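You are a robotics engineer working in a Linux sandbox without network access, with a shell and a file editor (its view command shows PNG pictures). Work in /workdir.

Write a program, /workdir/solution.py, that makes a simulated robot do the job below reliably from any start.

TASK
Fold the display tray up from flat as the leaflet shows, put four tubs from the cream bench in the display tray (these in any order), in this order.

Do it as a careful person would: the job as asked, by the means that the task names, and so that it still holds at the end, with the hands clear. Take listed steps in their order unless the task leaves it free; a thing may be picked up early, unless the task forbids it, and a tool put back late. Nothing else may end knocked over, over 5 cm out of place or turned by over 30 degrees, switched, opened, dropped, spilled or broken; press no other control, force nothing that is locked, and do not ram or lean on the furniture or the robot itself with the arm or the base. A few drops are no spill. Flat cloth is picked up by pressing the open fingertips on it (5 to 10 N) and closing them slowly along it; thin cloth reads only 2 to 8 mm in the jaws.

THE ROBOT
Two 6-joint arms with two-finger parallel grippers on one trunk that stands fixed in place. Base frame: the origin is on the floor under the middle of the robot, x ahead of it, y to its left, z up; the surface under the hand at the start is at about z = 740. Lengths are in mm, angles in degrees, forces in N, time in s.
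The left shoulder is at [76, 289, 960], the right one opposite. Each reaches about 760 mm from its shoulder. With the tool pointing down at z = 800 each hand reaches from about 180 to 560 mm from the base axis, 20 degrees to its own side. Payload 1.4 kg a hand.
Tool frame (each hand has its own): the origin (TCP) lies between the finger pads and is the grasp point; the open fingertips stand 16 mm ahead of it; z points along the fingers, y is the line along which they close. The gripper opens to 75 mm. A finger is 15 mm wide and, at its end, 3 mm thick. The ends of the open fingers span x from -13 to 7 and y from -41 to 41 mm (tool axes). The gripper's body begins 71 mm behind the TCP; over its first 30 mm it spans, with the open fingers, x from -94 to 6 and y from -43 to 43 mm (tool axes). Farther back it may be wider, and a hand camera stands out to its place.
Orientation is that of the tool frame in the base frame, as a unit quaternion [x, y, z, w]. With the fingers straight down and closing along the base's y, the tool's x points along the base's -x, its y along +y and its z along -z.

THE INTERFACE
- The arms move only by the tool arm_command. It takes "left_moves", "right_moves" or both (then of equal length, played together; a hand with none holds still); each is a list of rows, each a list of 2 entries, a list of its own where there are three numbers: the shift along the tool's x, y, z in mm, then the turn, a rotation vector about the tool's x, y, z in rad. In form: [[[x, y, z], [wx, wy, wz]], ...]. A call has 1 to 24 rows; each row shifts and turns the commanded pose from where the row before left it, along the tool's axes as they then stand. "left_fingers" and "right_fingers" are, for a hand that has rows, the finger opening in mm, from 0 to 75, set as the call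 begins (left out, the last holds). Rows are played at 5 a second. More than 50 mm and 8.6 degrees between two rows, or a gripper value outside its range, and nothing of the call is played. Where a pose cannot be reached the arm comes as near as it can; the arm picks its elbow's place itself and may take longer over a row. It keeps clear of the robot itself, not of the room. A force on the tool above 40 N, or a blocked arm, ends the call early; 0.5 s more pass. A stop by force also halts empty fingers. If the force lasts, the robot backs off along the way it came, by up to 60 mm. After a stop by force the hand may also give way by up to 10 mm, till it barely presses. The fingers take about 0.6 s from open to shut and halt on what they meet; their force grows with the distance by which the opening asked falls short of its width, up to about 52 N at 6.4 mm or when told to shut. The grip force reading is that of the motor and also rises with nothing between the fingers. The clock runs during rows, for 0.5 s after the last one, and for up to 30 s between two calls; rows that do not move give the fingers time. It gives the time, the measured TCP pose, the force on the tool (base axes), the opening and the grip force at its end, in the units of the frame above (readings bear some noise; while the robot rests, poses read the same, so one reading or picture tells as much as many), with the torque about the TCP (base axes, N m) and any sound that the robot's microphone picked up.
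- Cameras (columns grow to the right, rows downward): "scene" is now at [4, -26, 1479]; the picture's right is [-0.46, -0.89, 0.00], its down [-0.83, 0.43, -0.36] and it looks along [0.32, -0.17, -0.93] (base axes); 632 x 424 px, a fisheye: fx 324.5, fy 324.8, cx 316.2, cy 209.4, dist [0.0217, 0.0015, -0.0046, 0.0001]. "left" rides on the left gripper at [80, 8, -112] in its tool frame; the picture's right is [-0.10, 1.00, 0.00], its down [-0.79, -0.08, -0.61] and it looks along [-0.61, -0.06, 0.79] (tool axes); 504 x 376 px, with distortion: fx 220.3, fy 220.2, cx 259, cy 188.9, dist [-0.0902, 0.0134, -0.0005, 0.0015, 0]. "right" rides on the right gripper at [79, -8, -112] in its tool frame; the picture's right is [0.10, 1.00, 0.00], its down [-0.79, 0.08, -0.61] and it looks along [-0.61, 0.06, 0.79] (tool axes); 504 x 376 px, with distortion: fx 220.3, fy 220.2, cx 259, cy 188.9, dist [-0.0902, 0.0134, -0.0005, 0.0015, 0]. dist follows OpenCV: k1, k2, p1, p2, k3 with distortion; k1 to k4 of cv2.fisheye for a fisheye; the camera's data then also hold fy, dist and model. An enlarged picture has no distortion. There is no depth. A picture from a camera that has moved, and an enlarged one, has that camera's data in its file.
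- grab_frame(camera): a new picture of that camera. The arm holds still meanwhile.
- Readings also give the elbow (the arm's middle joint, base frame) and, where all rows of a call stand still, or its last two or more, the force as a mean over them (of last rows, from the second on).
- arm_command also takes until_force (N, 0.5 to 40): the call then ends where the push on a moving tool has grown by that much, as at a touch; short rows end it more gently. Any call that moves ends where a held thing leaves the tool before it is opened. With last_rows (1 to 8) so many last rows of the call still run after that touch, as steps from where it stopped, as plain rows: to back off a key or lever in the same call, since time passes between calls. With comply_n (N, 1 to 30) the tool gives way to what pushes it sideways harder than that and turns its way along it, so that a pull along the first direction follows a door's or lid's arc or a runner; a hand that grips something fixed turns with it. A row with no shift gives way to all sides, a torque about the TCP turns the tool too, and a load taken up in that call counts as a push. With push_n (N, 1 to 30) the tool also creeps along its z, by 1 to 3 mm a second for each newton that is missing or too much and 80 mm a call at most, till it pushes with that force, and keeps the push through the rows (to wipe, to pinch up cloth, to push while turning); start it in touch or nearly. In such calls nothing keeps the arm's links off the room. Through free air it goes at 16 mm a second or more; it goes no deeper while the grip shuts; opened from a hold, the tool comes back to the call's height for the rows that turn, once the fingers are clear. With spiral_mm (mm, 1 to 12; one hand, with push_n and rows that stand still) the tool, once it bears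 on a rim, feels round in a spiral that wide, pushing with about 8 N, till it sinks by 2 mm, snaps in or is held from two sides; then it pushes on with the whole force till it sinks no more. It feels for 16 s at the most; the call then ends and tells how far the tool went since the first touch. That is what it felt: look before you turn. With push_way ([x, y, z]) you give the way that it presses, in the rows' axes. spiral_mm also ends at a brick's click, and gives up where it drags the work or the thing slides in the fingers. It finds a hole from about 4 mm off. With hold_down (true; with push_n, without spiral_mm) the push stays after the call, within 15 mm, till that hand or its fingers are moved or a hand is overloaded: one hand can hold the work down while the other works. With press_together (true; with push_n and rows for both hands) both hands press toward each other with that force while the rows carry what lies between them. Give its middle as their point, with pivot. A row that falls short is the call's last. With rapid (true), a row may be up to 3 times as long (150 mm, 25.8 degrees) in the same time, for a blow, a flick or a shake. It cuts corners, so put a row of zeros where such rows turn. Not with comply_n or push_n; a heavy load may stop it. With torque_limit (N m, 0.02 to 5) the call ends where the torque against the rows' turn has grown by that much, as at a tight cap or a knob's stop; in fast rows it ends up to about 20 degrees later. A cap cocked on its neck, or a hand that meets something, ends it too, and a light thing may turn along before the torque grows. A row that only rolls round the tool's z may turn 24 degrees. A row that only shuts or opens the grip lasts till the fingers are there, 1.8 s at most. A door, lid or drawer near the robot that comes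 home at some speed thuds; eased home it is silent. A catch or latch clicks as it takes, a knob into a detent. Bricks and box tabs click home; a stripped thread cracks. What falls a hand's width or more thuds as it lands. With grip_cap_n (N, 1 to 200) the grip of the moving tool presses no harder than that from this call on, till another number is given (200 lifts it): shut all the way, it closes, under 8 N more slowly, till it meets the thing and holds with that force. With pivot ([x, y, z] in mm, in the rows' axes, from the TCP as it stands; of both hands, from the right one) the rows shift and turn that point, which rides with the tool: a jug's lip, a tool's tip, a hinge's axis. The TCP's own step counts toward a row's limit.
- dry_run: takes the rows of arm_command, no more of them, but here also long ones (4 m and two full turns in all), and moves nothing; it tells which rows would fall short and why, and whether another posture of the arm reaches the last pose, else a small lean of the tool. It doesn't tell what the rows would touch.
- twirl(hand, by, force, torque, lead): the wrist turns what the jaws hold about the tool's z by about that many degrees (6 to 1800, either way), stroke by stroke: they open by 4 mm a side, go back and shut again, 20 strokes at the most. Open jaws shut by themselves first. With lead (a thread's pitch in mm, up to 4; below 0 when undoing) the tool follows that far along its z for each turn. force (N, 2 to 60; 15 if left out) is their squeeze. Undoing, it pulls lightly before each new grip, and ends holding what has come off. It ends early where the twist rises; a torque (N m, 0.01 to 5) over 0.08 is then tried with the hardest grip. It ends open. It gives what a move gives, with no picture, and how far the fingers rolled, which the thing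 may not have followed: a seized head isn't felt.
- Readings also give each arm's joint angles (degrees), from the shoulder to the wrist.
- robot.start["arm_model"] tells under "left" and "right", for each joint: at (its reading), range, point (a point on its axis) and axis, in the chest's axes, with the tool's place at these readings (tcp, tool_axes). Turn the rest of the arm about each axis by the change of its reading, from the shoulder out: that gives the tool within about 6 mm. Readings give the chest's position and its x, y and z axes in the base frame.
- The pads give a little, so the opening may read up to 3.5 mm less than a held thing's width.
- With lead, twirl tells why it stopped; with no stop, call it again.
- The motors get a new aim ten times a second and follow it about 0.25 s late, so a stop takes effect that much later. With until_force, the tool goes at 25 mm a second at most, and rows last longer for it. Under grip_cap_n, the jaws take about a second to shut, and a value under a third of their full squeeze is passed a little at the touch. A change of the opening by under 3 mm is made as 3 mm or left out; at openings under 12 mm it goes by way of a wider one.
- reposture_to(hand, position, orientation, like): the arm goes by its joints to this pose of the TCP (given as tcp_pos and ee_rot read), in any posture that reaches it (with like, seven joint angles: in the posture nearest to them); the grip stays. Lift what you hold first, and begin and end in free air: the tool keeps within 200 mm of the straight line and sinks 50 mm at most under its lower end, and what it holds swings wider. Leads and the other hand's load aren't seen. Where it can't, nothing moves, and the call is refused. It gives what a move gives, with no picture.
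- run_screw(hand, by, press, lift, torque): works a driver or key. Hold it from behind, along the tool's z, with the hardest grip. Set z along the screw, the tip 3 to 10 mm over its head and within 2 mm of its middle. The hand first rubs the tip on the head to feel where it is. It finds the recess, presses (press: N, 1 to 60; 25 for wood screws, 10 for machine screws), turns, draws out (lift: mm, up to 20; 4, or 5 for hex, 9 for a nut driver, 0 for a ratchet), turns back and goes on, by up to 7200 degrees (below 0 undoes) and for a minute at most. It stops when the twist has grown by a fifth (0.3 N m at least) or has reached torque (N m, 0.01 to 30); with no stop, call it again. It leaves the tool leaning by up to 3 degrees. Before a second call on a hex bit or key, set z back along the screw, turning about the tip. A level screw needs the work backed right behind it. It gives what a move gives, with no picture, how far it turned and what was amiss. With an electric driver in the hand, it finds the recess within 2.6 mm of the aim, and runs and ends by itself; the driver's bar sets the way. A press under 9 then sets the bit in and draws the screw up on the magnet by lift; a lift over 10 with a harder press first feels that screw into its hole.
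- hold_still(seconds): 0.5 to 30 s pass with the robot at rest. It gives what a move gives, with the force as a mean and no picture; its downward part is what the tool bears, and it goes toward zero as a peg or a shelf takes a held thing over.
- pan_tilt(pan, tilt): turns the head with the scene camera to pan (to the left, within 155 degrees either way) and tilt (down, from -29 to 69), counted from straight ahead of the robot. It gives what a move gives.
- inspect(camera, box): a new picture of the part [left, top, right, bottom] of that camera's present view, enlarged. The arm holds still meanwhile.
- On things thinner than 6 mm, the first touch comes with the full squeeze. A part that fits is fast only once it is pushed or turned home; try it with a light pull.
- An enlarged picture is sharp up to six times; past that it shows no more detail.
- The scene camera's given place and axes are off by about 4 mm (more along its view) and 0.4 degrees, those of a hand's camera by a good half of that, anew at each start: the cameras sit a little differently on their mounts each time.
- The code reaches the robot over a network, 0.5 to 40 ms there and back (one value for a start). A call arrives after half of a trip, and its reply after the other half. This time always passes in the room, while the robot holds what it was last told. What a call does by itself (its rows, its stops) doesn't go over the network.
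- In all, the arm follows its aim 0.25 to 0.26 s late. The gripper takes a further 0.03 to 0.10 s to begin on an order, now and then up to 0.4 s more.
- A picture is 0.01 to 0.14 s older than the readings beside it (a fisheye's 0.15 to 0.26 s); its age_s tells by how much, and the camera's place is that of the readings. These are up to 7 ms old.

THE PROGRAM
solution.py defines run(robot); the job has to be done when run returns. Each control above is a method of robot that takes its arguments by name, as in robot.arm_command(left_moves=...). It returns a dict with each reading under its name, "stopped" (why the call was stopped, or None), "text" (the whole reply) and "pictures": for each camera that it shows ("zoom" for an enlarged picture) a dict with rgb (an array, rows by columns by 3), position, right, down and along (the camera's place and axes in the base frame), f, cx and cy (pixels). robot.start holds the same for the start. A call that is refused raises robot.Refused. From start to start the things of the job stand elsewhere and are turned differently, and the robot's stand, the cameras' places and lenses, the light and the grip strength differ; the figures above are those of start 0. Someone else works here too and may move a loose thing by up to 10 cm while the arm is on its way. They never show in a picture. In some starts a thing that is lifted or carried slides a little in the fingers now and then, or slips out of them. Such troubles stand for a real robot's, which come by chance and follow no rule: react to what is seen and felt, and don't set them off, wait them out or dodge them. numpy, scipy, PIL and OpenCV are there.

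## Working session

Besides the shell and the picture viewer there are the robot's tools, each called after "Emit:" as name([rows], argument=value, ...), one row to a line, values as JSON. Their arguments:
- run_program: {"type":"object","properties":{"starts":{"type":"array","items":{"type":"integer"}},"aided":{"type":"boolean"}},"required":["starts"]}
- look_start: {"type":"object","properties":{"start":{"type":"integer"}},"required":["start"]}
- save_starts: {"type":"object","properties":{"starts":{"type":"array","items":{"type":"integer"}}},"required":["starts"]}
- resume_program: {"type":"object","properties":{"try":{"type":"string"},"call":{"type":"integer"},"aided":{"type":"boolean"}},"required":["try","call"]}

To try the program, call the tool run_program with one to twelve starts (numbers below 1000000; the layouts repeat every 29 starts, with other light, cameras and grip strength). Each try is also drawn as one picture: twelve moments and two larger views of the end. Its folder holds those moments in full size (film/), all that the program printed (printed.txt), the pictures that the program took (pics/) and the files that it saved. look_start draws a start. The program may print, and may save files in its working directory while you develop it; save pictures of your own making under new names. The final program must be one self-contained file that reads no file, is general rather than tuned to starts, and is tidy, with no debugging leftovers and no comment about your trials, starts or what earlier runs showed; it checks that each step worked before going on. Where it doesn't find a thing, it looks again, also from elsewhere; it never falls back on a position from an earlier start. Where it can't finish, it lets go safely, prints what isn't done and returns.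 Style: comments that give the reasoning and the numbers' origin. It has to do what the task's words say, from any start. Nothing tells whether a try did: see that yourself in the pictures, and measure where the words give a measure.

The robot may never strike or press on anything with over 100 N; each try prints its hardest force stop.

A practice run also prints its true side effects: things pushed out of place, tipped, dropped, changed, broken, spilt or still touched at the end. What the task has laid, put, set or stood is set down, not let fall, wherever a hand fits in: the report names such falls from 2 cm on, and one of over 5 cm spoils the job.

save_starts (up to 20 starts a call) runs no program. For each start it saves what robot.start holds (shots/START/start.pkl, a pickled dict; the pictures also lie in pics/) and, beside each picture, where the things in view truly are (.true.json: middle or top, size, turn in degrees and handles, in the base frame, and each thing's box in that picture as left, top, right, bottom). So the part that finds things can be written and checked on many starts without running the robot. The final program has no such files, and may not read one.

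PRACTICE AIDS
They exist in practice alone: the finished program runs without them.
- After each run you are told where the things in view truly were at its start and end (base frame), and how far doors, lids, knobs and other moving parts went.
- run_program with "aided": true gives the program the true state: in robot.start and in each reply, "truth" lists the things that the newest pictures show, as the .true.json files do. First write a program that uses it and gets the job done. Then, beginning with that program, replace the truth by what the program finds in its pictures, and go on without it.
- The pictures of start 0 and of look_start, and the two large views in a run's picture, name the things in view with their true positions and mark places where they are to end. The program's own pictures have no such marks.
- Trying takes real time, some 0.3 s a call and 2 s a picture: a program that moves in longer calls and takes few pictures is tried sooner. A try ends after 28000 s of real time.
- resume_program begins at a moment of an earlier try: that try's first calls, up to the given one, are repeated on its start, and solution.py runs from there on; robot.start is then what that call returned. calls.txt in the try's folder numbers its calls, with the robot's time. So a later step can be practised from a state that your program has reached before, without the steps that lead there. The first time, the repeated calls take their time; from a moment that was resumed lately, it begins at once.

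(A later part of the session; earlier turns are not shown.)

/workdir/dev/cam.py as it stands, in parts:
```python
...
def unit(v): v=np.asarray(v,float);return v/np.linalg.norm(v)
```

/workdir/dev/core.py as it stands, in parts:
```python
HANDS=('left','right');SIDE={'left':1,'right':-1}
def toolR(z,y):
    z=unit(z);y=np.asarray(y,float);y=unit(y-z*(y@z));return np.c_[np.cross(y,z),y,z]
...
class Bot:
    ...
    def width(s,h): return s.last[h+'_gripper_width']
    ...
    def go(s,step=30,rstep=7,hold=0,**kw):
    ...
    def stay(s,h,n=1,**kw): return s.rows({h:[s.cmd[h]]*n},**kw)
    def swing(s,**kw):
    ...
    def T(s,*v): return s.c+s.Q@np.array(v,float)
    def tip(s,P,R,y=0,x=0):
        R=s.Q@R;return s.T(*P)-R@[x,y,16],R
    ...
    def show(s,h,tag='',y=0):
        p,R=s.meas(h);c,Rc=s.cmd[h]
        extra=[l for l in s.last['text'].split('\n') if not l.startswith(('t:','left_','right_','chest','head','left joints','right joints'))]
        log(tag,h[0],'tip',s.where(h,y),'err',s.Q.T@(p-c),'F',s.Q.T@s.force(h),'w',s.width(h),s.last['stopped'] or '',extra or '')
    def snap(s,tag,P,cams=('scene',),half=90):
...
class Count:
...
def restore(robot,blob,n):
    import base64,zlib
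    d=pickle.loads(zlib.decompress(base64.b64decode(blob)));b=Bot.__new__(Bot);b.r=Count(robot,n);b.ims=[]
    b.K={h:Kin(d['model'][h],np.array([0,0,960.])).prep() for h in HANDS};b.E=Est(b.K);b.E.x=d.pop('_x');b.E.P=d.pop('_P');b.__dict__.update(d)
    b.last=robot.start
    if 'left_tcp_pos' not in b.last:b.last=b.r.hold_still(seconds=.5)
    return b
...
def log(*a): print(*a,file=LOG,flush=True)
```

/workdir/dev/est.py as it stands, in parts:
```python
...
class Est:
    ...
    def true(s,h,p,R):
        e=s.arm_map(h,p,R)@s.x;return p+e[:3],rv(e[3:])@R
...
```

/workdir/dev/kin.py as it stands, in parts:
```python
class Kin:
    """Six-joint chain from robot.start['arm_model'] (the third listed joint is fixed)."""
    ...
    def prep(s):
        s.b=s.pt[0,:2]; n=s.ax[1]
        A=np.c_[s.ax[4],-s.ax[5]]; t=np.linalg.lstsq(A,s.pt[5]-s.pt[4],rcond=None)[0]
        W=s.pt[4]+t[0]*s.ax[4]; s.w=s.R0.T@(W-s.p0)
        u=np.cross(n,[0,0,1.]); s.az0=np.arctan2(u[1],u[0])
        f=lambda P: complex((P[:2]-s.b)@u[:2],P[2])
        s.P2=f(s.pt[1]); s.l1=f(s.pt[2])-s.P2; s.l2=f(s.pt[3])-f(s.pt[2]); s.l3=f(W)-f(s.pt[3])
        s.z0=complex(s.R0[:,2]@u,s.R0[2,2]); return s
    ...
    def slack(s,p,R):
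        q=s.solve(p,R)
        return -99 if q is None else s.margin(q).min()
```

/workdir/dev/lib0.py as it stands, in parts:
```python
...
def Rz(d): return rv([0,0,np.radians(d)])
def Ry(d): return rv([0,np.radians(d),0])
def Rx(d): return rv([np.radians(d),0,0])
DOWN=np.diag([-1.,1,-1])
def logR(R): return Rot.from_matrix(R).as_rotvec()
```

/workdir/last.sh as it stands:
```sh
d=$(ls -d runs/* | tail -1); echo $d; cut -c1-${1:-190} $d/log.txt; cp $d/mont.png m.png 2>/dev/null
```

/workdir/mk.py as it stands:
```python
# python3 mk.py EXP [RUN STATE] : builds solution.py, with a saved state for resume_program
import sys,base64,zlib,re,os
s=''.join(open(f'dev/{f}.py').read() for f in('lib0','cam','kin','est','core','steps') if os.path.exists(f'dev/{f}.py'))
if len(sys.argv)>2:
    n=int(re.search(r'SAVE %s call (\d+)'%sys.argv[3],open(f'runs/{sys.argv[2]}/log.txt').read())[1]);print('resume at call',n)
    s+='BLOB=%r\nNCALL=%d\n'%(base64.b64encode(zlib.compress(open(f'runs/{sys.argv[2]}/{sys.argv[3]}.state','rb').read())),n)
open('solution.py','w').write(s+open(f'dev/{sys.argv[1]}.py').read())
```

View /workdir/start0/pics/000_scene.png

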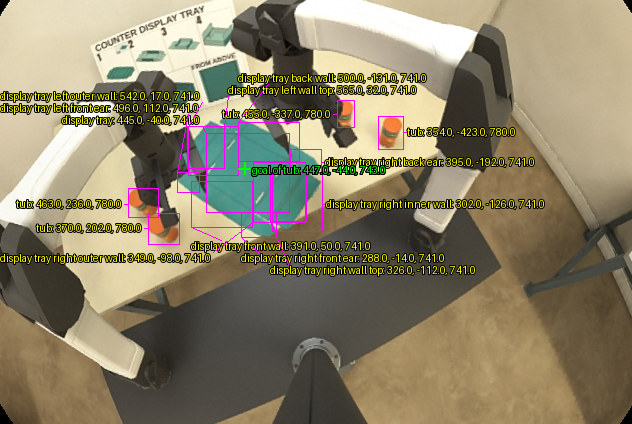

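```bash
cd /workdir && sh last.sh; cat dev/e6.py; ls runs; cat shots/24/*.true.json shots/24/pics/*scene*.true.json 2>/dev/null | head -c 5000
```

```text
runs/013_start24
look right (96, 139) [407.4  12. ] -100.9 
SAVE over call 35
z6 r tip [  50.4 -135.3    9.3] err [ 0.5 -2.   3. ] F [0.4 0.5 1.3] w 70.0  
z2 r tip [  50.1 -134.9    5.4] err [ 0.3 -1.7  3.2] F [ 0.3 -0.1  2. ] w 70.0  
z0 r tip [  49.9 -135.2    3. ] err [ 0.2 -1.9  2.8] F [ 0.9 -1.1  4.1] w 70.0  
z-2 r tip [  49.8 -135.8    2.5] err [-0.  -2.5  4.3] F [ 3.5 -2.4  7.5] w 70.0  
SNAP down ([403.0, 10.0, 741.0], -101.0, 0) {}
w64 0.1 r tip [  50.2 -133.5    2.5] err [ 0.3 -3.1  4. ] F [ 3.  -2.6  7.6] w 64.0  
w60 0.3 r tip [  50.5 -132.     2.6] err [ 0.6 -3.6  3.8] F [-1.7  0.3  8.5] w 60.0  
w56 1.2 r tip [  50.4 -131.1    2.2] err [ 0.4 -4.6  3.3] F [ 2.7 -2.2  7.9] w 56.0  
SNAP close ([403.0, 10.0, 741.0], -101.0, 0) {}
a0 0.0 r tip [  49.4 -125.8    5.1] err [-0.3  0.3  2.5] F [ 3.8 -3.4  4.4] w 56.0  
SNAP a0 w56 ([407.0, 9.0, 741.0], -101.0, 0) {}
a-5 0.1 r tip [  49.2 -123.8   10.4] err [-0.3 -0.8  3. ] F [ 2.9 -3.2  6. ] w 52.8  
SNAP a-5 w53 ([408.0, 9.0, 741.0], -101.0, 0) {}
a-10 0.1 r tip [  49.3 -122.8   15.6] err [-0.2 -0.3  3.5] F [ 2.  -3.4  6.5] w 52.8  
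SNAP a-10 w53 ([408.0, 9.0, 741.0], -101.0, 0) {}
a-20 0.2 r tip [  49.5 -118.5   24.8] err [ 0.1 -1.2  4.7] F [ 2.6 -2.5  7.5] w 49.5  
SNAP a-20 w50 ([407.0, 9.0, 741.0], -101.0, 0) {}
a-30 0.0 r tip [  49.4 -112.3   32.1] err [-0.2 -3.   6.6] F [ 2.  -3.9  6. ] w 44.5  
SNAP a-30 w45 ([406.0, 9.0, 741.0], -102.0, 0) {}
a-30 0.0 r tip [  50.  -106.6   28.1] err [ 0.3 -5.7  7.3] F [ 3.2 -5.2  4.6] w 35.0  
SNAP a-30 w35 ([406.0, 9.0, 741.0], -102.0, 0) {}
a-20 0.0 r tip [  51.  -101.5   18.2] err [ 0.9 -7.2  6.2] F [-5.3  2.7  5.4] w 24.8  
SNAP a-20 w25 ([406.0, 9.0, 742.0], -102.0, 0) {}
a-10 0.0 r tip [ 52.3 -95.4  10.1] err [ 2.1 -9.6  4.5] F [-4.1  1.6  7.2] w 14.5  
SNAP a-10 w15 ([405.0, 9.0, 742.0], -102.0, 0) {}
def run(robot):
    b=Bot(Count(robot));b.calibrate();b.save('cal')
    scoop(b)
def scoop(b):
    RL=toolR([.3,0,-1],[0,1,0])
    t=np.radians(10);RR=toolR([0,np.sin(t),-np.cos(t)],[0,-1,0])
    y=37.5;X=0
    b.swing(left=b.tip([X,45,120],RL),right=b.tip([X,-132,120],RR,y),left_fingers=0)
    b.go(left=b.tip([X,45,10],RL),right=b.tip([X,-132,15],RR,y));b.show('left');b.show('right',y=y)
    b.stay('left',6,push_n=20,hold_down=True,push_way=(b.cmd['left'][1].T@[0,0,-1]).tolist());b.show('left','press')
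    b.E.reset(slice(54,57),[3,3,.02]);b.look('right');b.show('right',y=y);b.show('left')
    b.save('held')
    for z in (8,4,2,1):
        b.go(right=b.tip([X,-132,z],RR,y));b.show('right',f'z{z}',y)
    V=b.T(X,-110,10);C=('right',)
    b.snap('down',V,C,50)
    for Y in (-124,-116,-108):
        b.go(right=b.tip([X,Y,z],RR,y));b.show('right',f'y{Y}',y)
    b.snap('push',V,C,50)
    for a in (3,6,10,15,20,40,60,90):
        r=27;a_=np.radians(a)
        b.go(right=b.tip([X,-81.5-r*np.cos(a_),z+44*np.sin(a_)],RR,y),step=3);b.show('right',f'a{a}',y)
        if a>6:b.snap(f'a{a}',V,C,60)
003_start5
004_start5
005_start5
006_start24
007_start24
008_start24
009_start24
010_start24
010_start27
011_start24
012_start24
013_start24
{"time_s": 0.0, "things": [{"name": "display tray", "centre": [403.0, 10.0, 741.0], "size": [176.0, 163.0, 3.0], "yaw": -101.0, "tilt": 0, "foot_top_z": [740.0, 743.0], "box": [228, 226, 301, 290]}, {"name": "tub", "centre": [495.0, 258.0, 780.0], "size": [49.0, 49.0, 80.0], "yaw": -127.0, "tilt": 0, "foot_top_z": [740.0, 820.0], "box": [154, 232, 180, 257]}, {"name": "display tray inside", "top": [407.0, 9.0, 743.0], "size": [132.0, 136.0], "yaw": -101.0}, {"name": "tub", "centre": [494.0, -277.0, 780.0], "size": [49.0, 49.0, 80.0], "yaw": -63.0, "tilt": 0, "foot_top_z": [740.0, 820.0], "box": [349, 178, 368, 208]}, {"name": "tub", "centre": [329.0, 260.0, 780.0], "size": [49.0, 49.0, 80.0], "yaw": -120.0, "tilt": 0, "foot_top_z": [740.0, 820.0], "box": [154, 284, 186, 316]}, {"name": "tub", "centre": [326.0, -283.0, 780.0], "size": [49.0, 49.0, 80.0], "yaw": -83.0, "tilt": 0, "foot_top_z": [740.0, 820.0], "box": [372, 228, 397, 259]}, {"name": "display tray left front ear", "centre": [325.0, 150.0, 741.0], "handles": [[335.0, 181.0, 741.0]], "moves":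 "turns", "axis": [0.98, -0.2, 0.0], "pivot": [316.0, 114.0, 741.0], "now": 0.0, "shut_open": [90.0, 0.0], "box": [201, 287, 232, 306]}, {"name": "display tray left inner wall", "centre": [436.0, 173.0, 741.0], "handles": [[439.0, 189.0, 741.0]], "moves": "turns", "axis": [0.98, -0.2, 0.0], "pivot": [431.0, 150.0, 741.0], "now": 0.0, "shut_open": [90.0, 0.0], "box": [191, 233, 214, 289]}, {"name": "display tray left wall top", "centre": [431.0, 147.0, 741.0], "moves": "turns", "axis": [0.98, -0.2, 0.0], "pivot": [430.0, 144.0, 741.0], "now": 0.0, "shut_open": [90.0, 0.0], "box": [207, 233, 217, 288]}, {"name": "display tray left outer wall", "centre": [425.0, 120.0, 741.0], "moves": "turns", "axis": [0.98, -0.2, 0.0], "pivot": [420.0, 97.0, 741.0], "now": 0.0, "shut_open": [90.0, 0.0], "box": [210, 230, 233, 290]}, {"name": "display tray right front ear", "centre": [277.0, -88.0, 741.0], "handles": [[274.0, -122.0, 741.0]], "moves": "turns", "axis": [-0.98, 0.2, 0.0], "pivot": [282.0, -52.0, 741.0], "now": 0.0, "shut_open": [90.0, 0.0], "box": [299, 281, 332, 301]}, {"name": "display tray right wall top", "centre": [375.0, -127.0, 741.0], "moves": "turns", "axis": [-0.98, 0.2, 0.0], "pivot": [376.0, -124.0, 741.0], "now": 0.0, "shut_open": [90.0, 0.0], "box": [315, 225, 322, 279]}, {"name": "display tray right outer wall", "centre": [381.0, -100.0, 741.0], "moves": "turns", "axis": [-0.98, 0.2, 0.0], "pivot": [385.0, -77.0, 741.0], "now": 0.0, "shut_open": [90.0, 0.0], "box": [296, 224, 321, 284]}, {"name": "display tray right inner wall", "centre": [370.0, -153.0, 741.0], "handles": [[367.0, -169.0, 741.0]], "moves": "turns", "axis": [-0.98, 0.2, 0.0], "pivot": [375.0, -130.0, 741.0], "now": 0.0, "shut_open": [90.0, 0.0], "box": [316, 224, 341, 279]}, {"name": "display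 tray front wall", "centre": [299.0, 31.0, 741.0], "moves": "turns", "axis": [0.2, 0.98, 0.0], "pivot": [323.0, 26.0, 741.0], "now": 0.0, "shut_open": [90.0, 0.0], "box": [230, 281, 301, 308]}, {"name": "display tray left back ear", "centre": [529.0, 108.0, 741.0], "handles": [[532.0, 142.0, 741.0]], "moves": "turns", "axis": [0.98, -0.2, 0.0], "pivot": [524.0, 72.0, 741.0], "now": 0.0, "shut_open": [90.0, 0.0], "box": [206, 216, 234, 234]}]}
```

View /workdir/m.png

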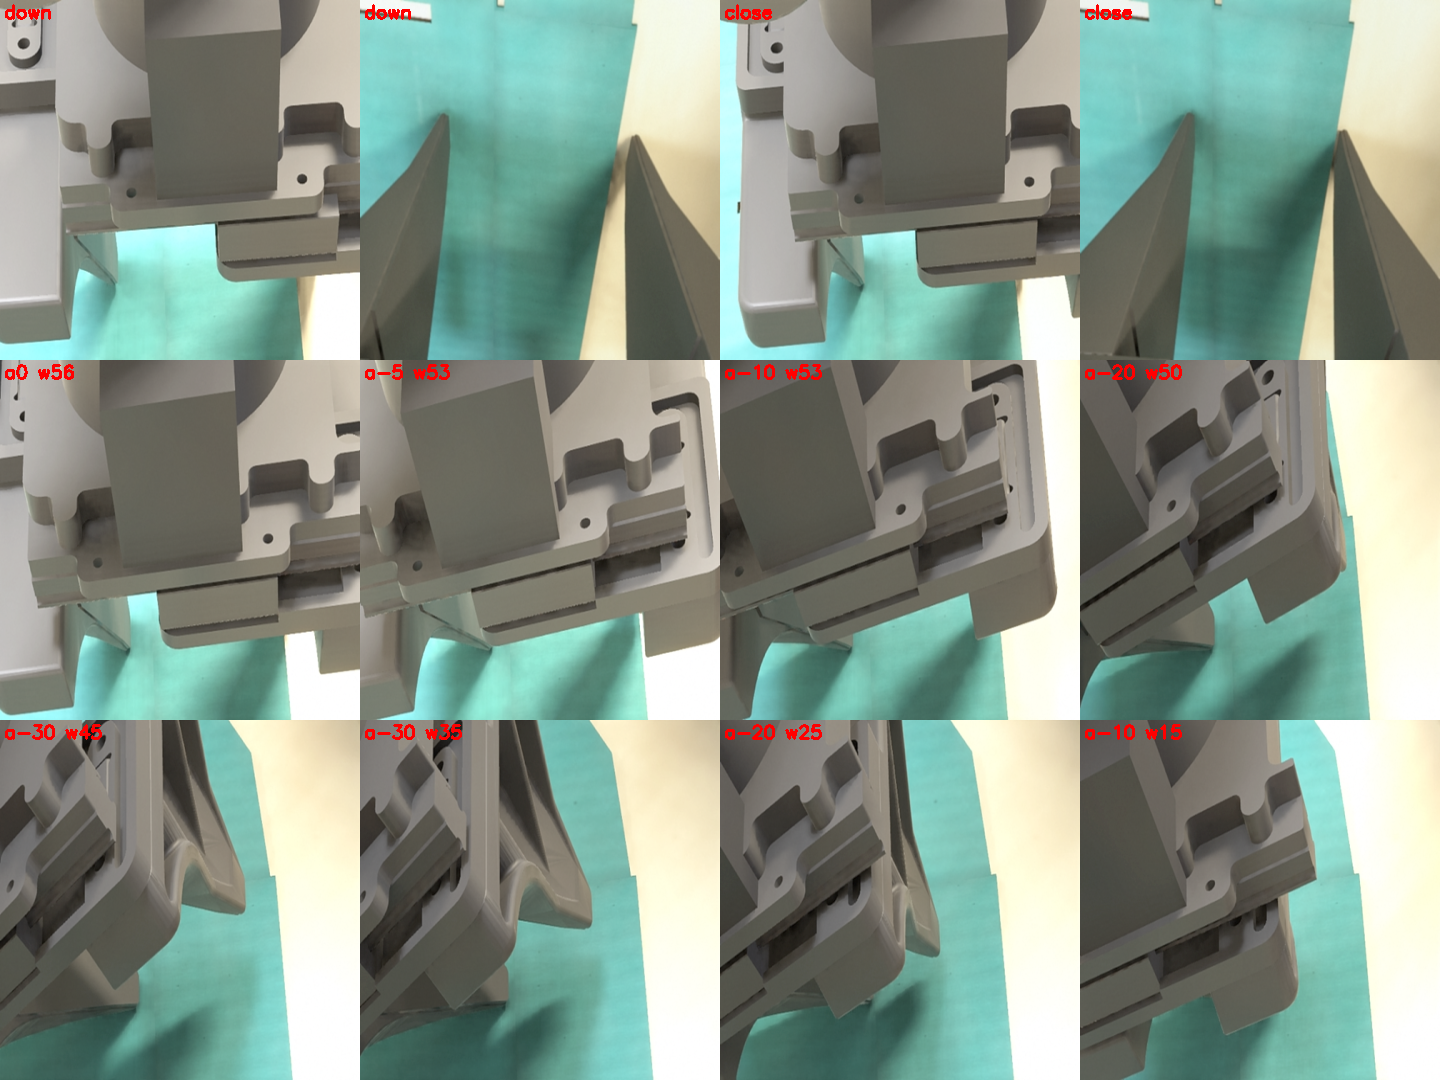

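```bash
cd /workdir && cat > dev/e8.py <<'E'
def run(robot):
    b=restore(robot,BLOB,NCALL)
    R0=toolR([0,0,-1],[0,-1,0]);X=50;RR=Rx(2.5)@R0
    V=b.T(X,-100,15);C=('right',)
    g=lambda:str(b.last['right_grip_force'])
    for z in (5,-3,-9):
        b.go(right=b.tip([X,-131.5,z],RR,37.5),right_fingers=75);b.show('right',f'z{z}',37.5)
    b.snap('down',V,C,50)
    for w in (70,66,62):
        b.stay('right',1,right_fingers=w);b.show('right',f'w{w} '+g(),b.width('right')/2)
    b.snap('close',V,C,50)
    b.stay('right',2,right_fingers=0,grip_cap_n=5);b.show('right','cap '+g(),b.width('right')/2)
    w=b.width('right')
    p,R=b.E.true('right',*b.cmd['right']);P=b.Q.T@(p+R@[0,-w/2,16]-b.c)
    for a in (-2,-6,-10,-15,-20,-20):
        w=b.width('right')
        b.go(right=b.tip(P,Rx(a)@R0,-w/2),rstep=3);b.show('right',f'a{a} '+g(),b.width('right')/2)
        b.snap(f'a{a}',V,C,50)
E
python3 mk.py e8 013_start24 over
```

```text
resume at call 35
```

Emit:
resume_program(try="013_start24", call=35, aided=true)

```text
start 24: the program ran to its end; ended at 57 s after 21 calls; force stops 0; side effects: tub tray is still touched; picture: runs/014_start24/film.png
truly, at the start (base frame, mm): display tray middle [403.0, 10.0, 741.0], turned -101.0 degrees; tub middle [495.0, 258.0, 780.0], turned -127.0 degrees; display tray inside top [407.0, 9.0, 743.0], turned -101.0 degrees; tub middle [494.0, -277.0, 780.0], turned -63.0 degrees; tub middle [329.0, 260.0, 780.0], turned -120.0 degrees; tub middle [326.0, -283.0, 780.0], turned -83.0 degrees; display tray left front ear middle [325.0, 150.0, 741.0], turned to 0.0 degrees (shut 90.0, open 0.0); display tray left inner wall middle [436.0, 173.0, 741.0], turned to 0.0 degrees (shut 90.0, open 0.0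); display tray left wall top middle [431.0, 147.0, 741.0], turned to 0.0 degrees (shut 90.0, open 0.0); display tray left outer wall middle [425.0, 120.0, 741.0], turned to 0.0 degrees (shut 90.0, open 0.0); display tray right front ear middle [277.0, -88.0, 741.0], turned to 0.0 degrees (shut 90.0, open 0.0); display tray right wall top middle [375.0, -127.0, 741.0], turned to 0.0 degrees (shut 90.0, open 0.0); display tray right outer wall middle [381.0, -100.0, 741.0], turned to 0.0 degrees (shut 90.0, open 0.0); display tray right inner wall middle [370.0, -153.0, 741.0], turned to 0.0 degrees (shut 90.0, open 0.0); display tray front wall middle [299.0, 31.0, 741.0], turned to 0.0 degrees (shut 90.0, open 0.0); display tray left back ear middle [529.0, 108.0, 741.0], turned to 0.0 degrees (shut 90.0, open 0.0)
truly, at the end (base frame, mm): display tray middle [397.0, 11.0, 741.0], turned -102.0 degrees; tub middle [495.0, 258.0, 780.0], turned -127.0 degrees; display tray inside top [401.0, 10.0, 743.0], turned -102.0 degrees; tub middle [494.0, -277.0, 780.0], turned -63.0 degrees; tub middle [329.0, 260.0, 780.0], turned -120.0 degrees; display tray front wall middle [293.0, 32.0, 742.0], turned to 0.1 degrees (shut 90.0, open 0.0); display tray right front ear middle [270.0, -87.0, 742.0], turned to 0.3 degrees (shut 90.0, open 0.0); display tray right outer wall middle [374.0, -99.0, 742.0], turned to 0.2 degrees (shut 90.0, open 0.0); display tray right wall top middle [369.0, -126.0, 742.0], turned to -0.0 degrees (shut 90.0, open 0.0); display tray right inner wall middle [364.0, -152.0, 742.0], turned to -0.0 degrees (shut 90.0, open 0.0); display tray left front ear middle [319.0, 151.0, 742.0], turned to 0.1 degrees (shut 90.0, open 0.0); display tray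 left inner wall middle [430.0, 174.0, 742.0], turned to -0.0 degrees (shut 90.0, open 0.0); display tray left wall top middle [425.0, 148.0, 742.0], turned to -0.0 degrees (shut 90.0, open 0.0); display tray left outer wall middle [419.0, 121.0, 742.0], turned to 0.1 degrees (shut 90.0, open 0.0); display tray back wall middle [501.0, -10.0, 742.0], turned to -0.0 degrees (shut 90.0, open 0.0); display tray right back ear middle [475.0, -129.0, 742.0], turned to 0.1 degrees (shut 90.0, open 0.0)
truly, parts that move: display tray left front ear turns from 90 (shut) to 0 (open) degrees: 0 at the start, 0 to 0.1 on the way, 0.1 at the end; display tray left inner wall turns from 90 (shut) to 0 (open) degrees: 0 at the start, 0 to 0 on the way, -0 at the end; display tray left wall top turns from 90 (shut) to 0 (open) degrees: 0 at the start, 0 to 0 on the way, -0 at the end; display tray left outer wall turns from 90 (shut) to 0 (open) degrees: 0 at the start, 0 to 0.1 on the way, 0.1 at the end; display tray right front ear turns from 90 (shut) to 0 (open) degrees: 0 at the start, 0 to 0.3 on the way, 0.3 at the end; display tray right wall top turns from 90 (shut) to 0 (open) degrees: 0 at the start, 0 to 0 on the way, -0 at the end; display tray right outer wall turns from 90 (shut) to 0 (open) degrees: 0 at the start, 0 to 0.2 on the way, 0.2 at the end; display tray right inner wall turns from 90 (shut) to 0 (open) degrees: 0 at the start, 0 to 0 on the way, -0 at the end
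```

```bash
cd /workdir && sh last.sh
```

```text
runs/014_start24
z5 r tip [  53.1 -131.5    7.2] err [ 3.3 -0.1  2.5] F [ 3.9 -2.5  1.2] w 75.0  
z-3 r tip [  52.5 -131.6    2.6] err [ 2.7 -0.1  5.8] F [ 1.6 -2.1  6.9] w 75.0  
z-9 r tip [  52.5 -132.6    1.4] err [ 2.4 -1.  10.6] F [ 1.8 -0.4 19.4] w 74.8  
SNAP down ([403.0, 10.0, 741.0], -101.0, 0) {}
w70 4.4 r tip [  52.8 -130.9    1.5] err [ 2.8 -1.4 10.5] F [-3.1  1.9 19.4] w 70.5  
w66 8.9 r tip [  53.4 -129.5    1.6] err [ 3.2 -1.9 10.6] F [-3.8 -1.4 20. ] w 67.0  
w62 8.3 r tip [  53.3 -128.3    1.6] err [ 3.2 -2.4 10.6] F [-1.9 -3.3 18.3] w 63.5  
SNAP close ([404.0, 10.0, 741.0], -101.0, 0) {}
cap 7.5 r tip [  53.3 -128.3    1.6] err [ 3.2 -2.4 10.6] F [-1.6 -3.2 20.3] w 63.5  
a-2 6.8 r tip [  52.7 -127.3    6.4] err [ 2.8 -1.6 10.6] F [ 0.  -6.4 18.4] w 63.2  
SNAP a-2 ([404.0, 10.0, 741.0], -102.0, 0) {'front wall': 5.8}
a-6 5.4 r tip [  52.6 -127.3   10.2] err [ 2.6 -2.1 10.2] F [-0.2 -4.5 17.7] w 63.0  
SNAP a-6 ([404.0, 10.0, 741.0], -102.0, 0) {'front wall': 10.5}
a-10 0.0 r tip [  52.4 -124.4   15.3] err [ 2.5 -1.2 10.8] F [-1.1 -1.3 19.3] w 60.5  
SNAP a-10 ([404.0, 10.0, 741.0], -102.0, 0) {}
a-15 0.1 r tip [  52.  -108.3   15.9] err [2.2 3.4 9.1] F [ 0.6 -0.1 15.9] w 41.8  
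SNAP a-15 ([402.0, 10.0, 741.0], -102.0, 0) {}
a-20 0.1 r tip [ 51.3 -94.9  15.7] err [ 1.4 -0.8 10.3] F [ 0.  -0.7 14.1] w 25.5  
SNAP a-20 ([400.0, 11.0, 741.0], -101.0, 0) {}
a-20 0.0 r tip [ 52.1 -84.6  11.6] err [ 2.  -4.  11.1] F [ 1.9 -1.  13.3] w 12.5  
SNAP a-20 ([397.0, 11.0, 741.0], -102.0, 0) {}
```

View /workdir/m.png

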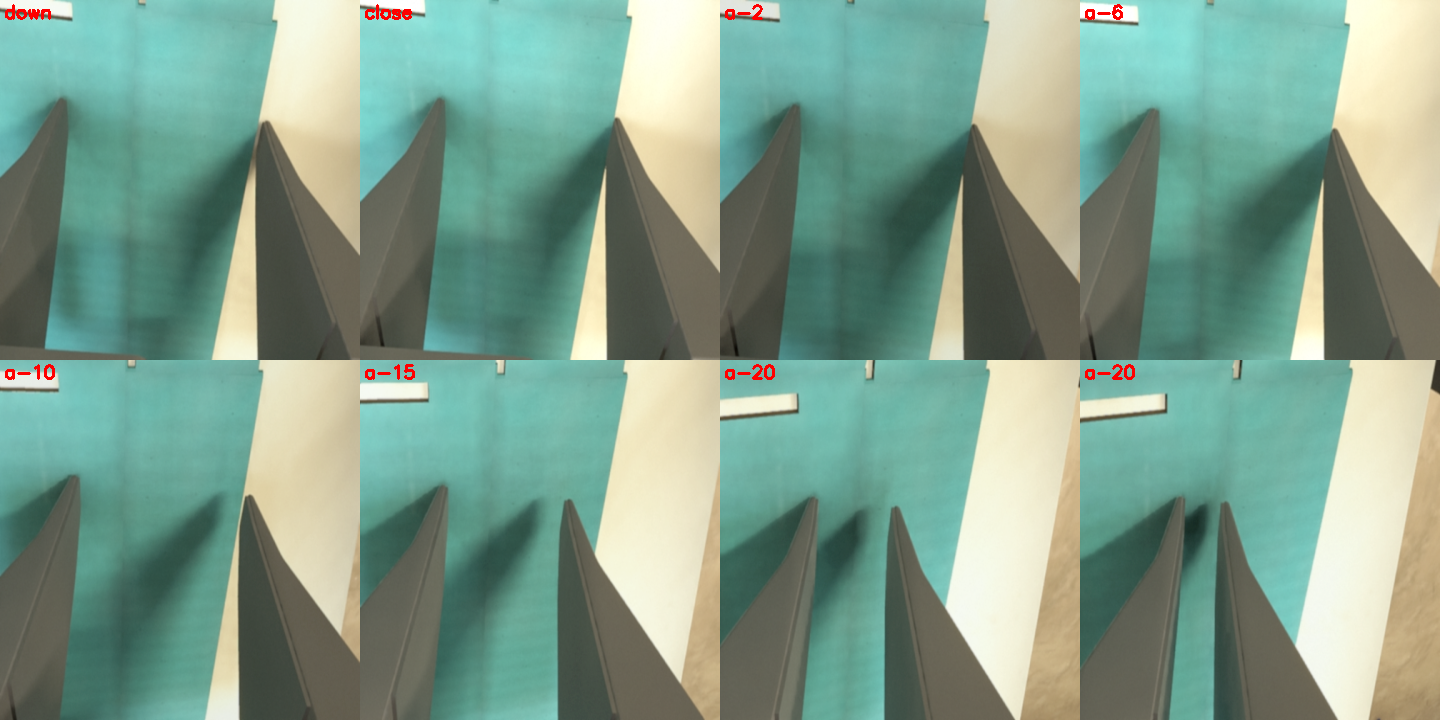

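```bash
cd /workdir && grep -rh -i "meet\|refus" runs/01[12]*/printed.txt runs/01[12]*/calls.txt runs/01[12]*/log.txt | cut -c1-400 | head; cat > dev/e9.py <<'E'
def run(robot):
    b=Bot(Count(robot))
    b.park={h:(np.array([300,300*SIDE[h],900.]),DOWN) for h in HANDS};b.swing(**b.park)
    def dry(paths):
        rows={}
        for h,L in paths.items():
            c,Rc=b.cmd[h];rows[h]=[]
            for p,R in L:
                rows[h].append([(Rc.T@(p-c)).tolist(),logR(Rc.T@R).tolist()]);c,Rc=np.array(p,float),R
        try: return robot.dry_run(**{h+'_moves':rows[h] for h in rows})
        except robot.Refused as e: return {'text':'REFUSED '+str(e)}
    for yl,yr in ((0,0),(-80,80)):
        t=time.time()
        r=dry({'left':[(np.array([400,y,800.]),Rz(-yl)@DOWN) for y in np.linspace(200,0,21)],'right':[(np.array([400,-y,800.]),Rz(-yr)@DOWN) for y in np.linspace(200,0,21)]})
        log(time.time()-t,r)
E
python3 mk.py e9
```

```text
!! None ['left hand out of reach, approached as far as the arm can: row 9 (row 9: the arm would meet the other arm; short by 5.0 mm and 2.0 degrees)']
!! None ["left hand out of reach, approached as far as the arm can: row 3 (row 3: the arm would meet the robot's body; short by 0.0 mm and 0.0 degrees)"]
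press l tip [ 2.9 47.1  7.5] err [0. 0. 0.] F [-2.5 -2.3 14.6] w 0.0  ["left hand out of reach, approached as far as the arm can: row 3 (row 3: the arm would meet the robot's body; short by 0.0 mm and 0.0 degrees)"]
 r tip [   5.  -128.9   10. ] err [ 0.7  1.9 -2. ] F [-1.6  0.7  0.9] w 75.0  ["left hand out of reach, approached as far as the arm can: row 3 (row 3: the arm would meet the robot's body; short by 0.0 mm and 0.0 degrees)"]
 l tip [ 5.4 48.2  7.4] err [0. 0. 0.] F [-2.5 -2.3 14.6] w 0.0  ["left hand out of reach, approached as far as the arm can: row 3 (row 3: the arm would meet the robot's body; short by 0.0 mm and 0.0 degrees)"]
!! None ['right hand out of reach, approached as far as the arm can: row 1 (row 1: the arm would meet the other arm; short by 5.0 mm and 0.0 degrees)']
y-116 r tip [   2.4 -126.1    2.5] err [0. 0. 0.] F [ 4.4 -5.2  5.7] w 75.0  ['right hand out of reach, approached as far as the arm can: row 1 (row 1: the arm would meet the other arm; short by 5.0 mm and 0.0 degrees)']
!! None ['right hand out of reach, approached as far as the arm can: row 1 (row 1: the arm would meet the other arm; short by 19.0 mm and 1.0 degrees)']
y-108 r tip [   2.4 -126.2    2.7] err [0. 0. 0.] F [ 3.6 -5.1  5.8] w 75.0  ['right hand out of reach, approached as far as the arm can: row 1 (row 1: the arm would meet the other arm; short by 19.0 mm and 1.0 degrees)']
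!! None ['right hand out of reach, approached as far as the arm can: row 3 (row 3: the arm would meet the other arm; short by 3.0 mm and 0.0 degrees)']
```

Emit:
run_program(starts=[24], aided=true)

```text
start 24: the program ran to its end; ended at 2 s after 3 calls; force stops 0; side effects: none; picture: runs/015_start24/film.png
truly, at the start (base frame, mm): display tray middle [403.0, 10.0, 741.0], turned -101.0 degrees; tub middle [495.0, 258.0, 780.0], turned -127.0 degrees; display tray inside top [407.0, 9.0, 743.0], turned -101.0 degrees; tub middle [494.0, -277.0, 780.0], turned -63.0 degrees; tub middle [329.0, 260.0, 780.0], turned -120.0 degrees; tub middle [326.0, -283.0, 780.0], turned -83.0 degrees; display tray left front ear middle [325.0, 150.0, 741.0], turned to 0.0 degrees (shut 90.0, open 0.0); display tray left inner wall middle [436.0, 173.0, 741.0], turned to 0.0 degrees (shut 90.0, open 0.0); display tray left wall top middle [431.0, 147.0, 741.0], turned to 0.0 degrees (shut 90.0, open 0.0); display tray left outer wall middle [425.0, 120.0, 741.0], turned to 0.0 degrees (shut 90.0, open 0.0); display tray right front ear middle [277.0, -88.0, 741.0], turned to 0.0 degrees (shut 90.0, open 0.0); display tray right wall top middle [375.0, -127.0, 741.0], turned to 0.0 degrees (shut 90.0, open 0.0); display tray right outer wall middle [381.0, -100.0, 741.0], turned to 0.0 degrees (shut 90.0, open 0.0); display tray right inner wall middle [370.0, -153.0, 741.0], turned to 0.0 degrees (shut 90.0, open 0.0); display tray front wall middle [299.0, 31.0, 741.0], turned to 0.0 degrees (shut 90.0, open 0.0); display tray left back ear middle [529.0, 108.0, 741.0], turned to 0.0 degrees (shut 90.0, open 0.0)
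truly, at the end (base frame, mm): display tray middle [403.0, 10.0, 741.0], turned -101.0 degrees; tub middle [495.0, 258.0, 780.0], turned -127.0 degrees; display tray inside top [407.0, 9.0, 743.0], turned -101.0 degrees; tub middle [494.0, -277.0, 780.0], turned -63.0 degrees; tub middle [329.0, 260.0, 780.0], turned -120.0 degrees; tub middle [326.0, -283.0, 780.0], turned -83.0 degrees; display tray left front ear middle [325.0, 150.0, 741.0], turned to 0.0 degrees (shut 90.0, open 0.0); display tray right inner wall middle [370.0, -153.0, 741.0], turned to 0.0 degrees (shut 90.0, open 0.0); display tray right wall top middle [375.0, -127.0, 741.0], turned to 0.0 degrees (shut 90.0, open 0.0); display tray left inner wall middle [436.0, 173.0, 741.0], turned to 0.0 degrees (shut 90.0, open 0.0); display tray left wall top middle [431.0, 147.0, 741.0], turned to 0.0 degrees (shut 90.0, open 0.0); display tray right front ear middle [277.0, -88.0, 741.0], turned to 0.0 degrees (shut 90.0, open 0.0); display tray right outer wall middle [381.0, -100.0, 741.0], turned to 0.0 degrees (shut 90.0, open 0.0); display tray left outer wall middle [425.0, 120.0, 741.0], turned to 0.0 degrees (shut 90.0, open 0.0); display tray right back ear middle [481.0, -130.0, 741.0], turned to 0.0 degrees (shut 90.0, open 0.0); display tray front wall middle [299.0, 31.0, 741.0], turned to 0.0 degrees (shut 90.0, open 0.0)
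truly, parts that move: display tray left front ear turns from 90 (shut) to 0 (open) degrees: 0 at the start, 0 to 0 on the way, 0 at the end; display tray left inner wall turns from 90 (shut) to 0 (open) degrees: 0 at the start, 0 to 0 on the way, 0 at the end; display tray left wall top turns from 90 (shut) to 0 (open) degrees: 0 at the start, 0 to 0 on the way, 0 at the end; display tray left outer wall turns from 90 (shut) to 0 (open) degrees: 0 at the start, 0 to 0 on the way, 0 at the end; display tray right front ear turns from 90 (shut) to 0 (open) degrees: 0 at the start, 0 to 0 on the way, 0 at the end; display tray right wall top turns from 90 (shut) to 0 (open) degrees: 0 at the start, 0 to 0 on the way, 0 at the end; display tray right outer wall turns from 90 (shut) to 0 (open) degrees: 0 at the start, 0 to 0 on the way, 0 at the end; display tray right inner wall turns from 90 (shut) to 0 (open) degrees: 0 at the start, 0 to 0 on the way, 0 at the end
```

```bash
cd /workdir && sh last.sh 2500
```

```text
runs/015_start24
0.4040215015411377 {'stopped': None, 'text': 'left hand would fall short: row 14, 15, 16 (row 14: the arm would meet the other arm; short by 6.0 mm and 0.0 degrees; another posture of the arm reaches the last pose)\nright hand would fall short: row 15, 16 (row 15: the arm would meet the other arm; short by 10.0 mm and 0.0 degrees; another posture of the arm reaches the last pose)', 'left hand would fall short': 'row 14, 15, 16 (row 14: the arm would meet the other arm; short by 6.0 mm and 0.0 degrees; another posture of the arm reaches the last pose)', 'right hand would fall short': 'row 15, 16 (row 15: the arm would meet the other arm; short by 10.0 mm and 0.0 degrees; another posture of the arm reaches the last pose)', 'truth': [{'name':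 'display tray', 'centre': [403.0, 10.0, 741.0], 'size': [176.0, 163.0, 3.0], 'yaw': -101.0, 'tilt': 0, 'foot_top_z': [740.0, 743.0]}, {'name': 'tub', 'centre': [495.0, 258.0, 780.0], 'size': [49.0, 49.0, 80.0], 'yaw': -127.0, 'tilt': 0, 'foot_top_z': [740.0, 820.0]}, {'name': 'display tray inside', 'top': [407.0, 9.0, 743.0], 'size': [132.0, 136.0], 'yaw': -101.0}, {'name': 'tub', 'centre': [494.0, -277.0, 780.0], 'size': [49.0, 49.0, 80.0], 'yaw': -63.0, 'tilt': 0, 'foot_top_z': [740.0, 820.0]}, {'name': 'tub', 'centre': [329.0, 260.0, 780.0], 'size': [49.0, 49.0, 80.0], 'yaw': -120.0, 'tilt': 0, 'foot_top_z': [740.0, 820.0]}, {'name': 'tub', 'centre': [326.0, -283.0, 780.0], 'size': [49.0, 49.0, 80.0], 'yaw': -83.0, 'tilt': 0, 'foot_top_z': [740.0, 820.0]}, {'name': 'display tray left front ear', 'centre': [325.0, 150.0, 741.0], 'handles': [[335.0, 181.0, 741.0]], 'moves': 'turns', 'axis': [0.98, -0.2, 0.0], 'pivot': [316.0, 114.0, 741.0], 'now': 0.0, 'shut_open': [90.0, 0.0]}, {'name': 'display tray right inner wall', 'centre': [370.0, -153.0, 741.0], 'handles': [[367.0, -169.0, 741.0]], 'moves': 'turns', 'axis': [-0.98, 0.2, 0.0], 'pivot': [375.0, -130.0, 741.0], 'now': 0.0, 'shut_open': [90.0, 0.0]}, {'name': 'display tray left inner wall', 'centre': [436.0, 173.0, 741.0], 'handles': [[439.0, 189.0, 741.0]], 'moves': 'turns', 'axis': [0.98, -0.2, 0.0], 'pivot': [431.0, 150.0, 741.0], 'now': 0.0, 'shut_open': [90.0, 0.0]}, {'name': 'display tray right wall top', 'centre': [375.0, -127.0, 741.0], 'moves': 'turns', 'axis': [-0.98, 0.2, 0.0], 'pivot': [376.0, -124.0, 741.0], 'now': 0.0, 'shut_open': [90.0, 0.0]}, {'name': 'display tray left wall top', 'centre': [431.0, 147.0, 741.0], 'moves': 'turns', 'axis': [0.98, -0.
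0.4076576232910156 {'stopped': None, 'text': 'left hand would fall short: row 18, 19, 20 (row 18: the arm would meet the other arm; short by 3.0 mm and 0.0 degrees; another posture of the arm reaches the last pose)\nright hand would fall short: row 19, 20 (row 19: the arm would meet the other arm; short by 10.0 mm and 0.0 degrees; another posture of the arm reaches the last pose)', 'left hand would fall short': 'row 18, 19, 20 (row 18: the arm would meet the other arm; short by 3.0 mm and 0.0 degrees; another posture of the arm reaches the last pose)', 'right hand would fall short': 'row 19, 20 (row 19: the arm would meet the other arm; short by 10.0 mm and 0.0 degrees; another posture of the arm reaches the last pose)', 'truth': [{'name': 'display tray', 'centre': [403.0, 10.0, 741.0], 'size': [176.0, 163.0, 3.0], 'yaw': -101.0, 'tilt': 0, 'foot_top_z': [740.0, 743.0]}, {'name': 'tub', 'centre': [495.0, 258.0, 780.0], 'size': [49.0, 49.0, 80.0], 'yaw': -127.0, 'tilt': 0, 'foot_top_z': [740.0, 820.0]}, {'name': 'display tray inside', 'top': [407.0, 9.0, 743.0], 'size': [132.0, 136.0], 'yaw': -101.0}, {'name': 'tub', 'centre': [494.0, -277.0, 780.0], 'size': [49.0, 49.0, 80.0], 'yaw': -63.0, 'tilt': 0, 'foot_top_z': [740.0, 820.0]}, {'name': 'tub', 'centre': [329.0, 260.0, 780.0], 'size': [49.0, 49.0, 80.0], 'yaw': -120.0, 'tilt': 0, 'foot_top_z': [740.0, 820.0]}, {'name': 'tub', 'centre': [326.0, -283.0, 780.0], 'size': [49.0, 49.0, 80.0], 'yaw': -83.0, 'tilt': 0, 'foot_top_z': [740.0, 820.0]}, {'name': 'display tray left front ear', 'centre': [325.0, 150.0, 741.0], 'handles': [[335.0, 181.0, 741.0]], 'moves': 'turns', 'axis': [0.98, -0.2, 0.0], 'pivot': [316.0, 114.0, 741.0], 'now': 0.0, 'shut_open': [90.0, 0.0]}, {'name': 'display tray right inner wall', 'centre': [370.0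, -153.0, 741.0], 'handles': [[367.0, -169.0, 741.0]], 'moves': 'turns', 'axis': [-0.98, 0.2, 0.0], 'pivot': [375.0, -130.0, 741.0], 'now': 0.0, 'shut_open': [90.0, 0.0]}, {'name': 'display tray left inner wall', 'centre': [436.0, 173.0, 741.0], 'handles': [[439.0, 189.0, 741.0]], 'moves': 'turns', 'axis': [0.98, -0.2, 0.0], 'pivot': [431.0, 150.0, 741.0], 'now': 0.0, 'shut_open': [90.0, 0.0]}, {'name': 'display tray right wall top', 'centre': [375.0, -127.0, 741.0], 'moves': 'turns', 'axis': [-0.98, 0.2, 0.0], 'pivot': [376.0, -124.0, 741.0], 'now': 0.0, 'shut_open': [90.0, 0.0]}, {'name': 'display tray left wall top', 'centre': [431.0, 147.0, 741.0], 'moves': 'turns', 'axis': [0.98, -0.
```

```bash
cd /workdir && cat > dev/e9.py <<'E'
import re
def run(robot):
    b=Bot(Count(robot));rng=np.random.default_rng(1)
    b.park={h:(np.array([330,250*SIDE[h],850.]),DOWN) for h in HANDS};b.swing(**b.park)
    def dry(paths):
        rows={}
        for h,L in paths.items():
            c,Rc=b.cmd[h];rows[h]=[]
            for p,R in L:
                rows[h].append([(Rc.T@(p-c)).tolist(),logR(Rc.T@R).tolist()]);c,Rc=np.array(p,float),R
        try: return robot.dry_run(**{h+'_moves':rows[h] for h in rows})['text']
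        except robot.Refused as e: return 'REFUSED '+str(e)
    out=[]
    while len(out)<260:
        R={}
        for h in HANDS:
            a=rng.normal(0,60)+(90 if h=='right' else -90);l=rng.uniform(0,45)
            R[h]=Rz(a)@Ry(-l)@Rz(-a)@Rz(rng.uniform(-150,150))@DOWN
        pl=np.array([rng.uniform(330,450),rng.uniform(-40,60),760.]);end=pl+[rng.normal(0,40),30,rng.uniform(-20,40)]
        a=np.radians(rng.normal(0,45));d=np.array([np.sin(a),-np.cos(a),0])
        L={'left':[(pl,R['left'])]*23,'right':[(end+d*u,R['right']) for u in np.linspace(264,0,23)]}
        L['left']=[(pl+[0,60,40],R['left'])]+L['left'];L['right']=L['right'][:1]+L['right']
        if min(b.K[h].slack(*t) for h in HANDS for t in L[h][::4]+L[h][-1:])<3:continue
        out.append((L,dry(L)))
    pickle.dump((out,b.model),open('dry.pkl','wb'))
    for o in out[:8]:log(o[1])
E
python3 mk.py e9
```

```text
(no output)
```

Emit:
run_program(starts=[24], aided=true)

```text
start 24: the program ran to its end; ended at 11 s after 261 calls; force stops 0; side effects: none; picture: runs/016_start24/film.png
truly, at the start (base frame, mm): display tray middle [403.0, 10.0, 741.0], turned -101.0 degrees; tub middle [495.0, 258.0, 780.0], turned -127.0 degrees; display tray inside top [407.0, 9.0, 743.0], turned -101.0 degrees; tub middle [494.0, -277.0, 780.0], turned -63.0 degrees; tub middle [329.0, 260.0, 780.0], turned -120.0 degrees; tub middle [326.0, -283.0, 780.0], turned -83.0 degrees; display tray left front ear middle [325.0, 150.0, 741.0], turned to 0.0 degrees (shut 90.0, open 0.0); display tray left inner wall middle [436.0, 173.0, 741.0], turned to 0.0 degrees (shut 90.0, open 0.0); display tray left wall top middle [431.0, 147.0, 741.0], turned to 0.0 degrees (shut 90.0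, open 0.0); display tray left outer wall middle [425.0, 120.0, 741.0], turned to 0.0 degrees (shut 90.0, open 0.0); display tray right front ear middle [277.0, -88.0, 741.0], turned to 0.0 degrees (shut 90.0, open 0.0); display tray right wall top middle [375.0, -127.0, 741.0], turned to 0.0 degrees (shut 90.0, open 0.0); display tray right outer wall middle [381.0, -100.0, 741.0], turned to 0.0 degrees (shut 90.0, open 0.0); display tray right inner wall middle [370.0, -153.0, 741.0], turned to 0.0 degrees (shut 90.0, open 0.0); display tray front wall middle [299.0, 31.0, 741.0], turned to 0.0 degrees (shut 90.0, open 0.0); display tray left back ear middle [529.0, 108.0, 741.0], turned to 0.0 degrees (shut 90.0, open 0.0)
truly, at the end (base frame, mm): display tray middle [403.0, 10.0, 741.0], turned -101.0 degrees; tub middle [495.0, 258.0, 780.0], turned -127.0 degrees; display tray inside top [407.0, 9.0, 743.0], turned -101.0 degrees; tub middle [494.0, -277.0, 780.0], turned -63.0 degrees; tub middle [329.0, 260.0, 780.0], turned -120.0 degrees; tub middle [416.0, -267.0, 780.0], turned -84.0 degrees; display tray left front ear middle [325.0, 150.0, 741.0], turned to 0.0 degrees (shut 90.0, open 0.0); display tray right inner wall middle [370.0, -153.0, 741.0], turned to 0.0 degrees (shut 90.0, open 0.0); display tray right wall top middle [375.0, -127.0, 741.0], turned to 0.0 degrees (shut 90.0, open 0.0); display tray left inner wall middle [436.0, 173.0, 741.0], turned to 0.0 degrees (shut 90.0, open 0.0); display tray left wall top middle [431.0, 147.0, 741.0], turned to 0.0 degrees (shut 90.0, open 0.0); display tray right outer wall middle [381.0, -100.0, 741.0], turned to 0.0 degrees (shut 90.0, open 0.0); display tray left outer wall middle [425.0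, 120.0, 741.0], turned to 0.0 degrees (shut 90.0, open 0.0); display tray right front ear middle [277.0, -88.0, 741.0], turned to 0.0 degrees (shut 90.0, open 0.0); display tray right back ear middle [481.0, -130.0, 741.0], turned to 0.0 degrees (shut 90.0, open 0.0); display tray front wall middle [299.0, 31.0, 741.0], turned to 0.0 degrees (shut 90.0, open 0.0)
truly, parts that move: display tray left front ear turns from 90 (shut) to 0 (open) degrees: 0 at the start, 0 to 0 on the way, 0 at the end; display tray left inner wall turns from 90 (shut) to 0 (open) degrees: 0 at the start, 0 to 0 on the way, 0 at the end; display tray left wall top turns from 90 (shut) to 0 (open) degrees: 0 at the start, 0 to 0 on the way, 0 at the end; display tray left outer wall turns from 90 (shut) to 0 (open) degrees: 0 at the start, 0 to 0 on the way, 0 at the end; display tray right front ear turns from 90 (shut) to 0 (open) degrees: 0 at the start, 0 to 0 on the way, 0 at the end; display tray right wall top turns from 90 (shut) to 0 (open) degrees: 0 at the start, 0 to 0 on the way, 0 at the end; display tray right outer wall turns from 90 (shut) to 0 (open) degrees: 0 at the start, 0 to 0 on the way, 0 at the end; display tray right inner wall turns from 90 (shut) to 0 (open) degrees: 0 at the start, 0 to 0 on the way, 0 at the end
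```

```bash
cd /workdir && sh last.sh 250; cat > t.py <<'E'
exec(''.join(open(f'dev/{f}.py').read() for f in('lib0','cam','kin')))
import re,glob
from scipy.optimize import least_squares
out,model=pickle.load(open(sorted(glob.glob('runs/*/dry.pkl'))[-1],'rb'))
K={h:Kin(model[h],np.array([0,0,960.])).prep() for h in model if h in('left','right')}
D=[];why={}
for L,t in out:
    m=re.search(r'right hand would fall short: .*?\(row (\d+): (.*?); short by ([\d.]+) mm and ([\d.]+)',t)
    ml=re.search(r'left hand would fall short: .*?\(row (\d+): (.*?); short by ([\d.]+) mm',t)
    k=(m and m[2],ml and ml[2]);why[k]=why.get(k,0)+1
    if not m or int(m[1])<4 or (ml and int(ml[1])<int(m[1])) or 'other arm' not in m[2]:continue
    i=int(m[1])-1;p,R=L['right'][i];p=p-unit(p-L['right'][i-1][0])*float(m[3])
    D.append((L['left'][i],(p,R)))
print(why,len(D))
pickle.dump(D,open('dryD.pkl','wb'))
def seg(a,b,n=12): return a+np.linspace(0,1,n)[:,None]*(b-a)
def dist(x,l,r):
    S=[[seg(p+R@[x[0],0,x[1]],p+R@[x[2],0,x[3]],25)] for p,R in(l,r)]
    return np.linalg.norm(S[0][0][:,None]-S[1][0][None],axis=2).min()-x[4]
r=least_squares(lambda x:[dist(x,*d) for d in D],[-20,-20,-44,-200,130],loss='soft_l1',f_scale=3)
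print(r.x,np.percentile(r.fun,[1,5,25,50,75,95,99]))
E
python3 t.py
```

```text
runs/016_start24
right hand would fall short: row 19, 20, 21, 22, 23, 24 (row 19: the arm would meet the other arm; short by 10.0 mm and 0.0 degrees; another posture of the arm reaches the last pose)
right hand would fall short: row 19, 20, 21, 22, 23, 24 (row 19: the arm would meet the other arm; short by 10.0 mm and 0.0 degrees; another posture of the arm reaches the last pose)
right hand would fall short: row 1, 2, 3, 4, 5, 6, 7, 8, 9, 10, 11, 12, 13, 14, 15, 16, 17, 18, 19, 20, 21, 22, 23, 24 (row 1: the arm would meet the robot's body; short by 73.0 mm and 12.0 degrees; another posture of the arm reaches the last pose)
right hand would fall short: row 1, 2, 3, 4, 5, 6, 7, 8, 9, 10, 11, 12, 13, 14, 15, 16, 17, 18, 19, 20 (row 1: the arm would meet the robot's body; short by 199.0 mm and 69.0 degrees; another posture of the arm reaches the last pose)
right hand would fall short: row 11, 12, 13, 14, 15, 16, 17, 18, 19, 20, 21, 22, 23, 24 (row 11: the arm would meet the other arm; short by 5.0 mm and 0.0 degrees; another posture of the arm reaches the last pose)
right hand would fall short: row 15, 16, 17, 18, 19, 20, 21, 22, 23, 24 (row 15: the arm would meet the other arm; short by 9.0 mm and 0.0 degrees; another posture of the arm reaches the last pose)
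right hand would fall short: row 21, 22, 23, 24 (row 21: the arm would meet the other arm; short by 13.0 mm and 0.0 degrees; another posture of the arm reaches the last pose)
right hand would fall short: row 1, 2, 3, 4, 5, 6, 7, 8, 9, 10, 11, 12, 13, 14, 15, 16, 17, 18, 19, 20, 21, 22, 23, 24 (row 1: the arm would meet the robot's body; short by 36.0 mm and 22.0 degrees; another posture of the arm reaches the last pose)
{('the arm would meet the other arm', None): 162, ("the arm would meet the robot's body", None): 73, (None, None): 22, ("the arm would meet the robot's body", 'the arm would meet the other arm'): 2, ('the arm would meet the other arm', 'the arm would meet the other arm'): 1} 160
[ -31.  -136.8  -52.  -163.1  127. ] [-24.6 -17.5  -7.6  -0.    9.2  33.6  51.8]
```

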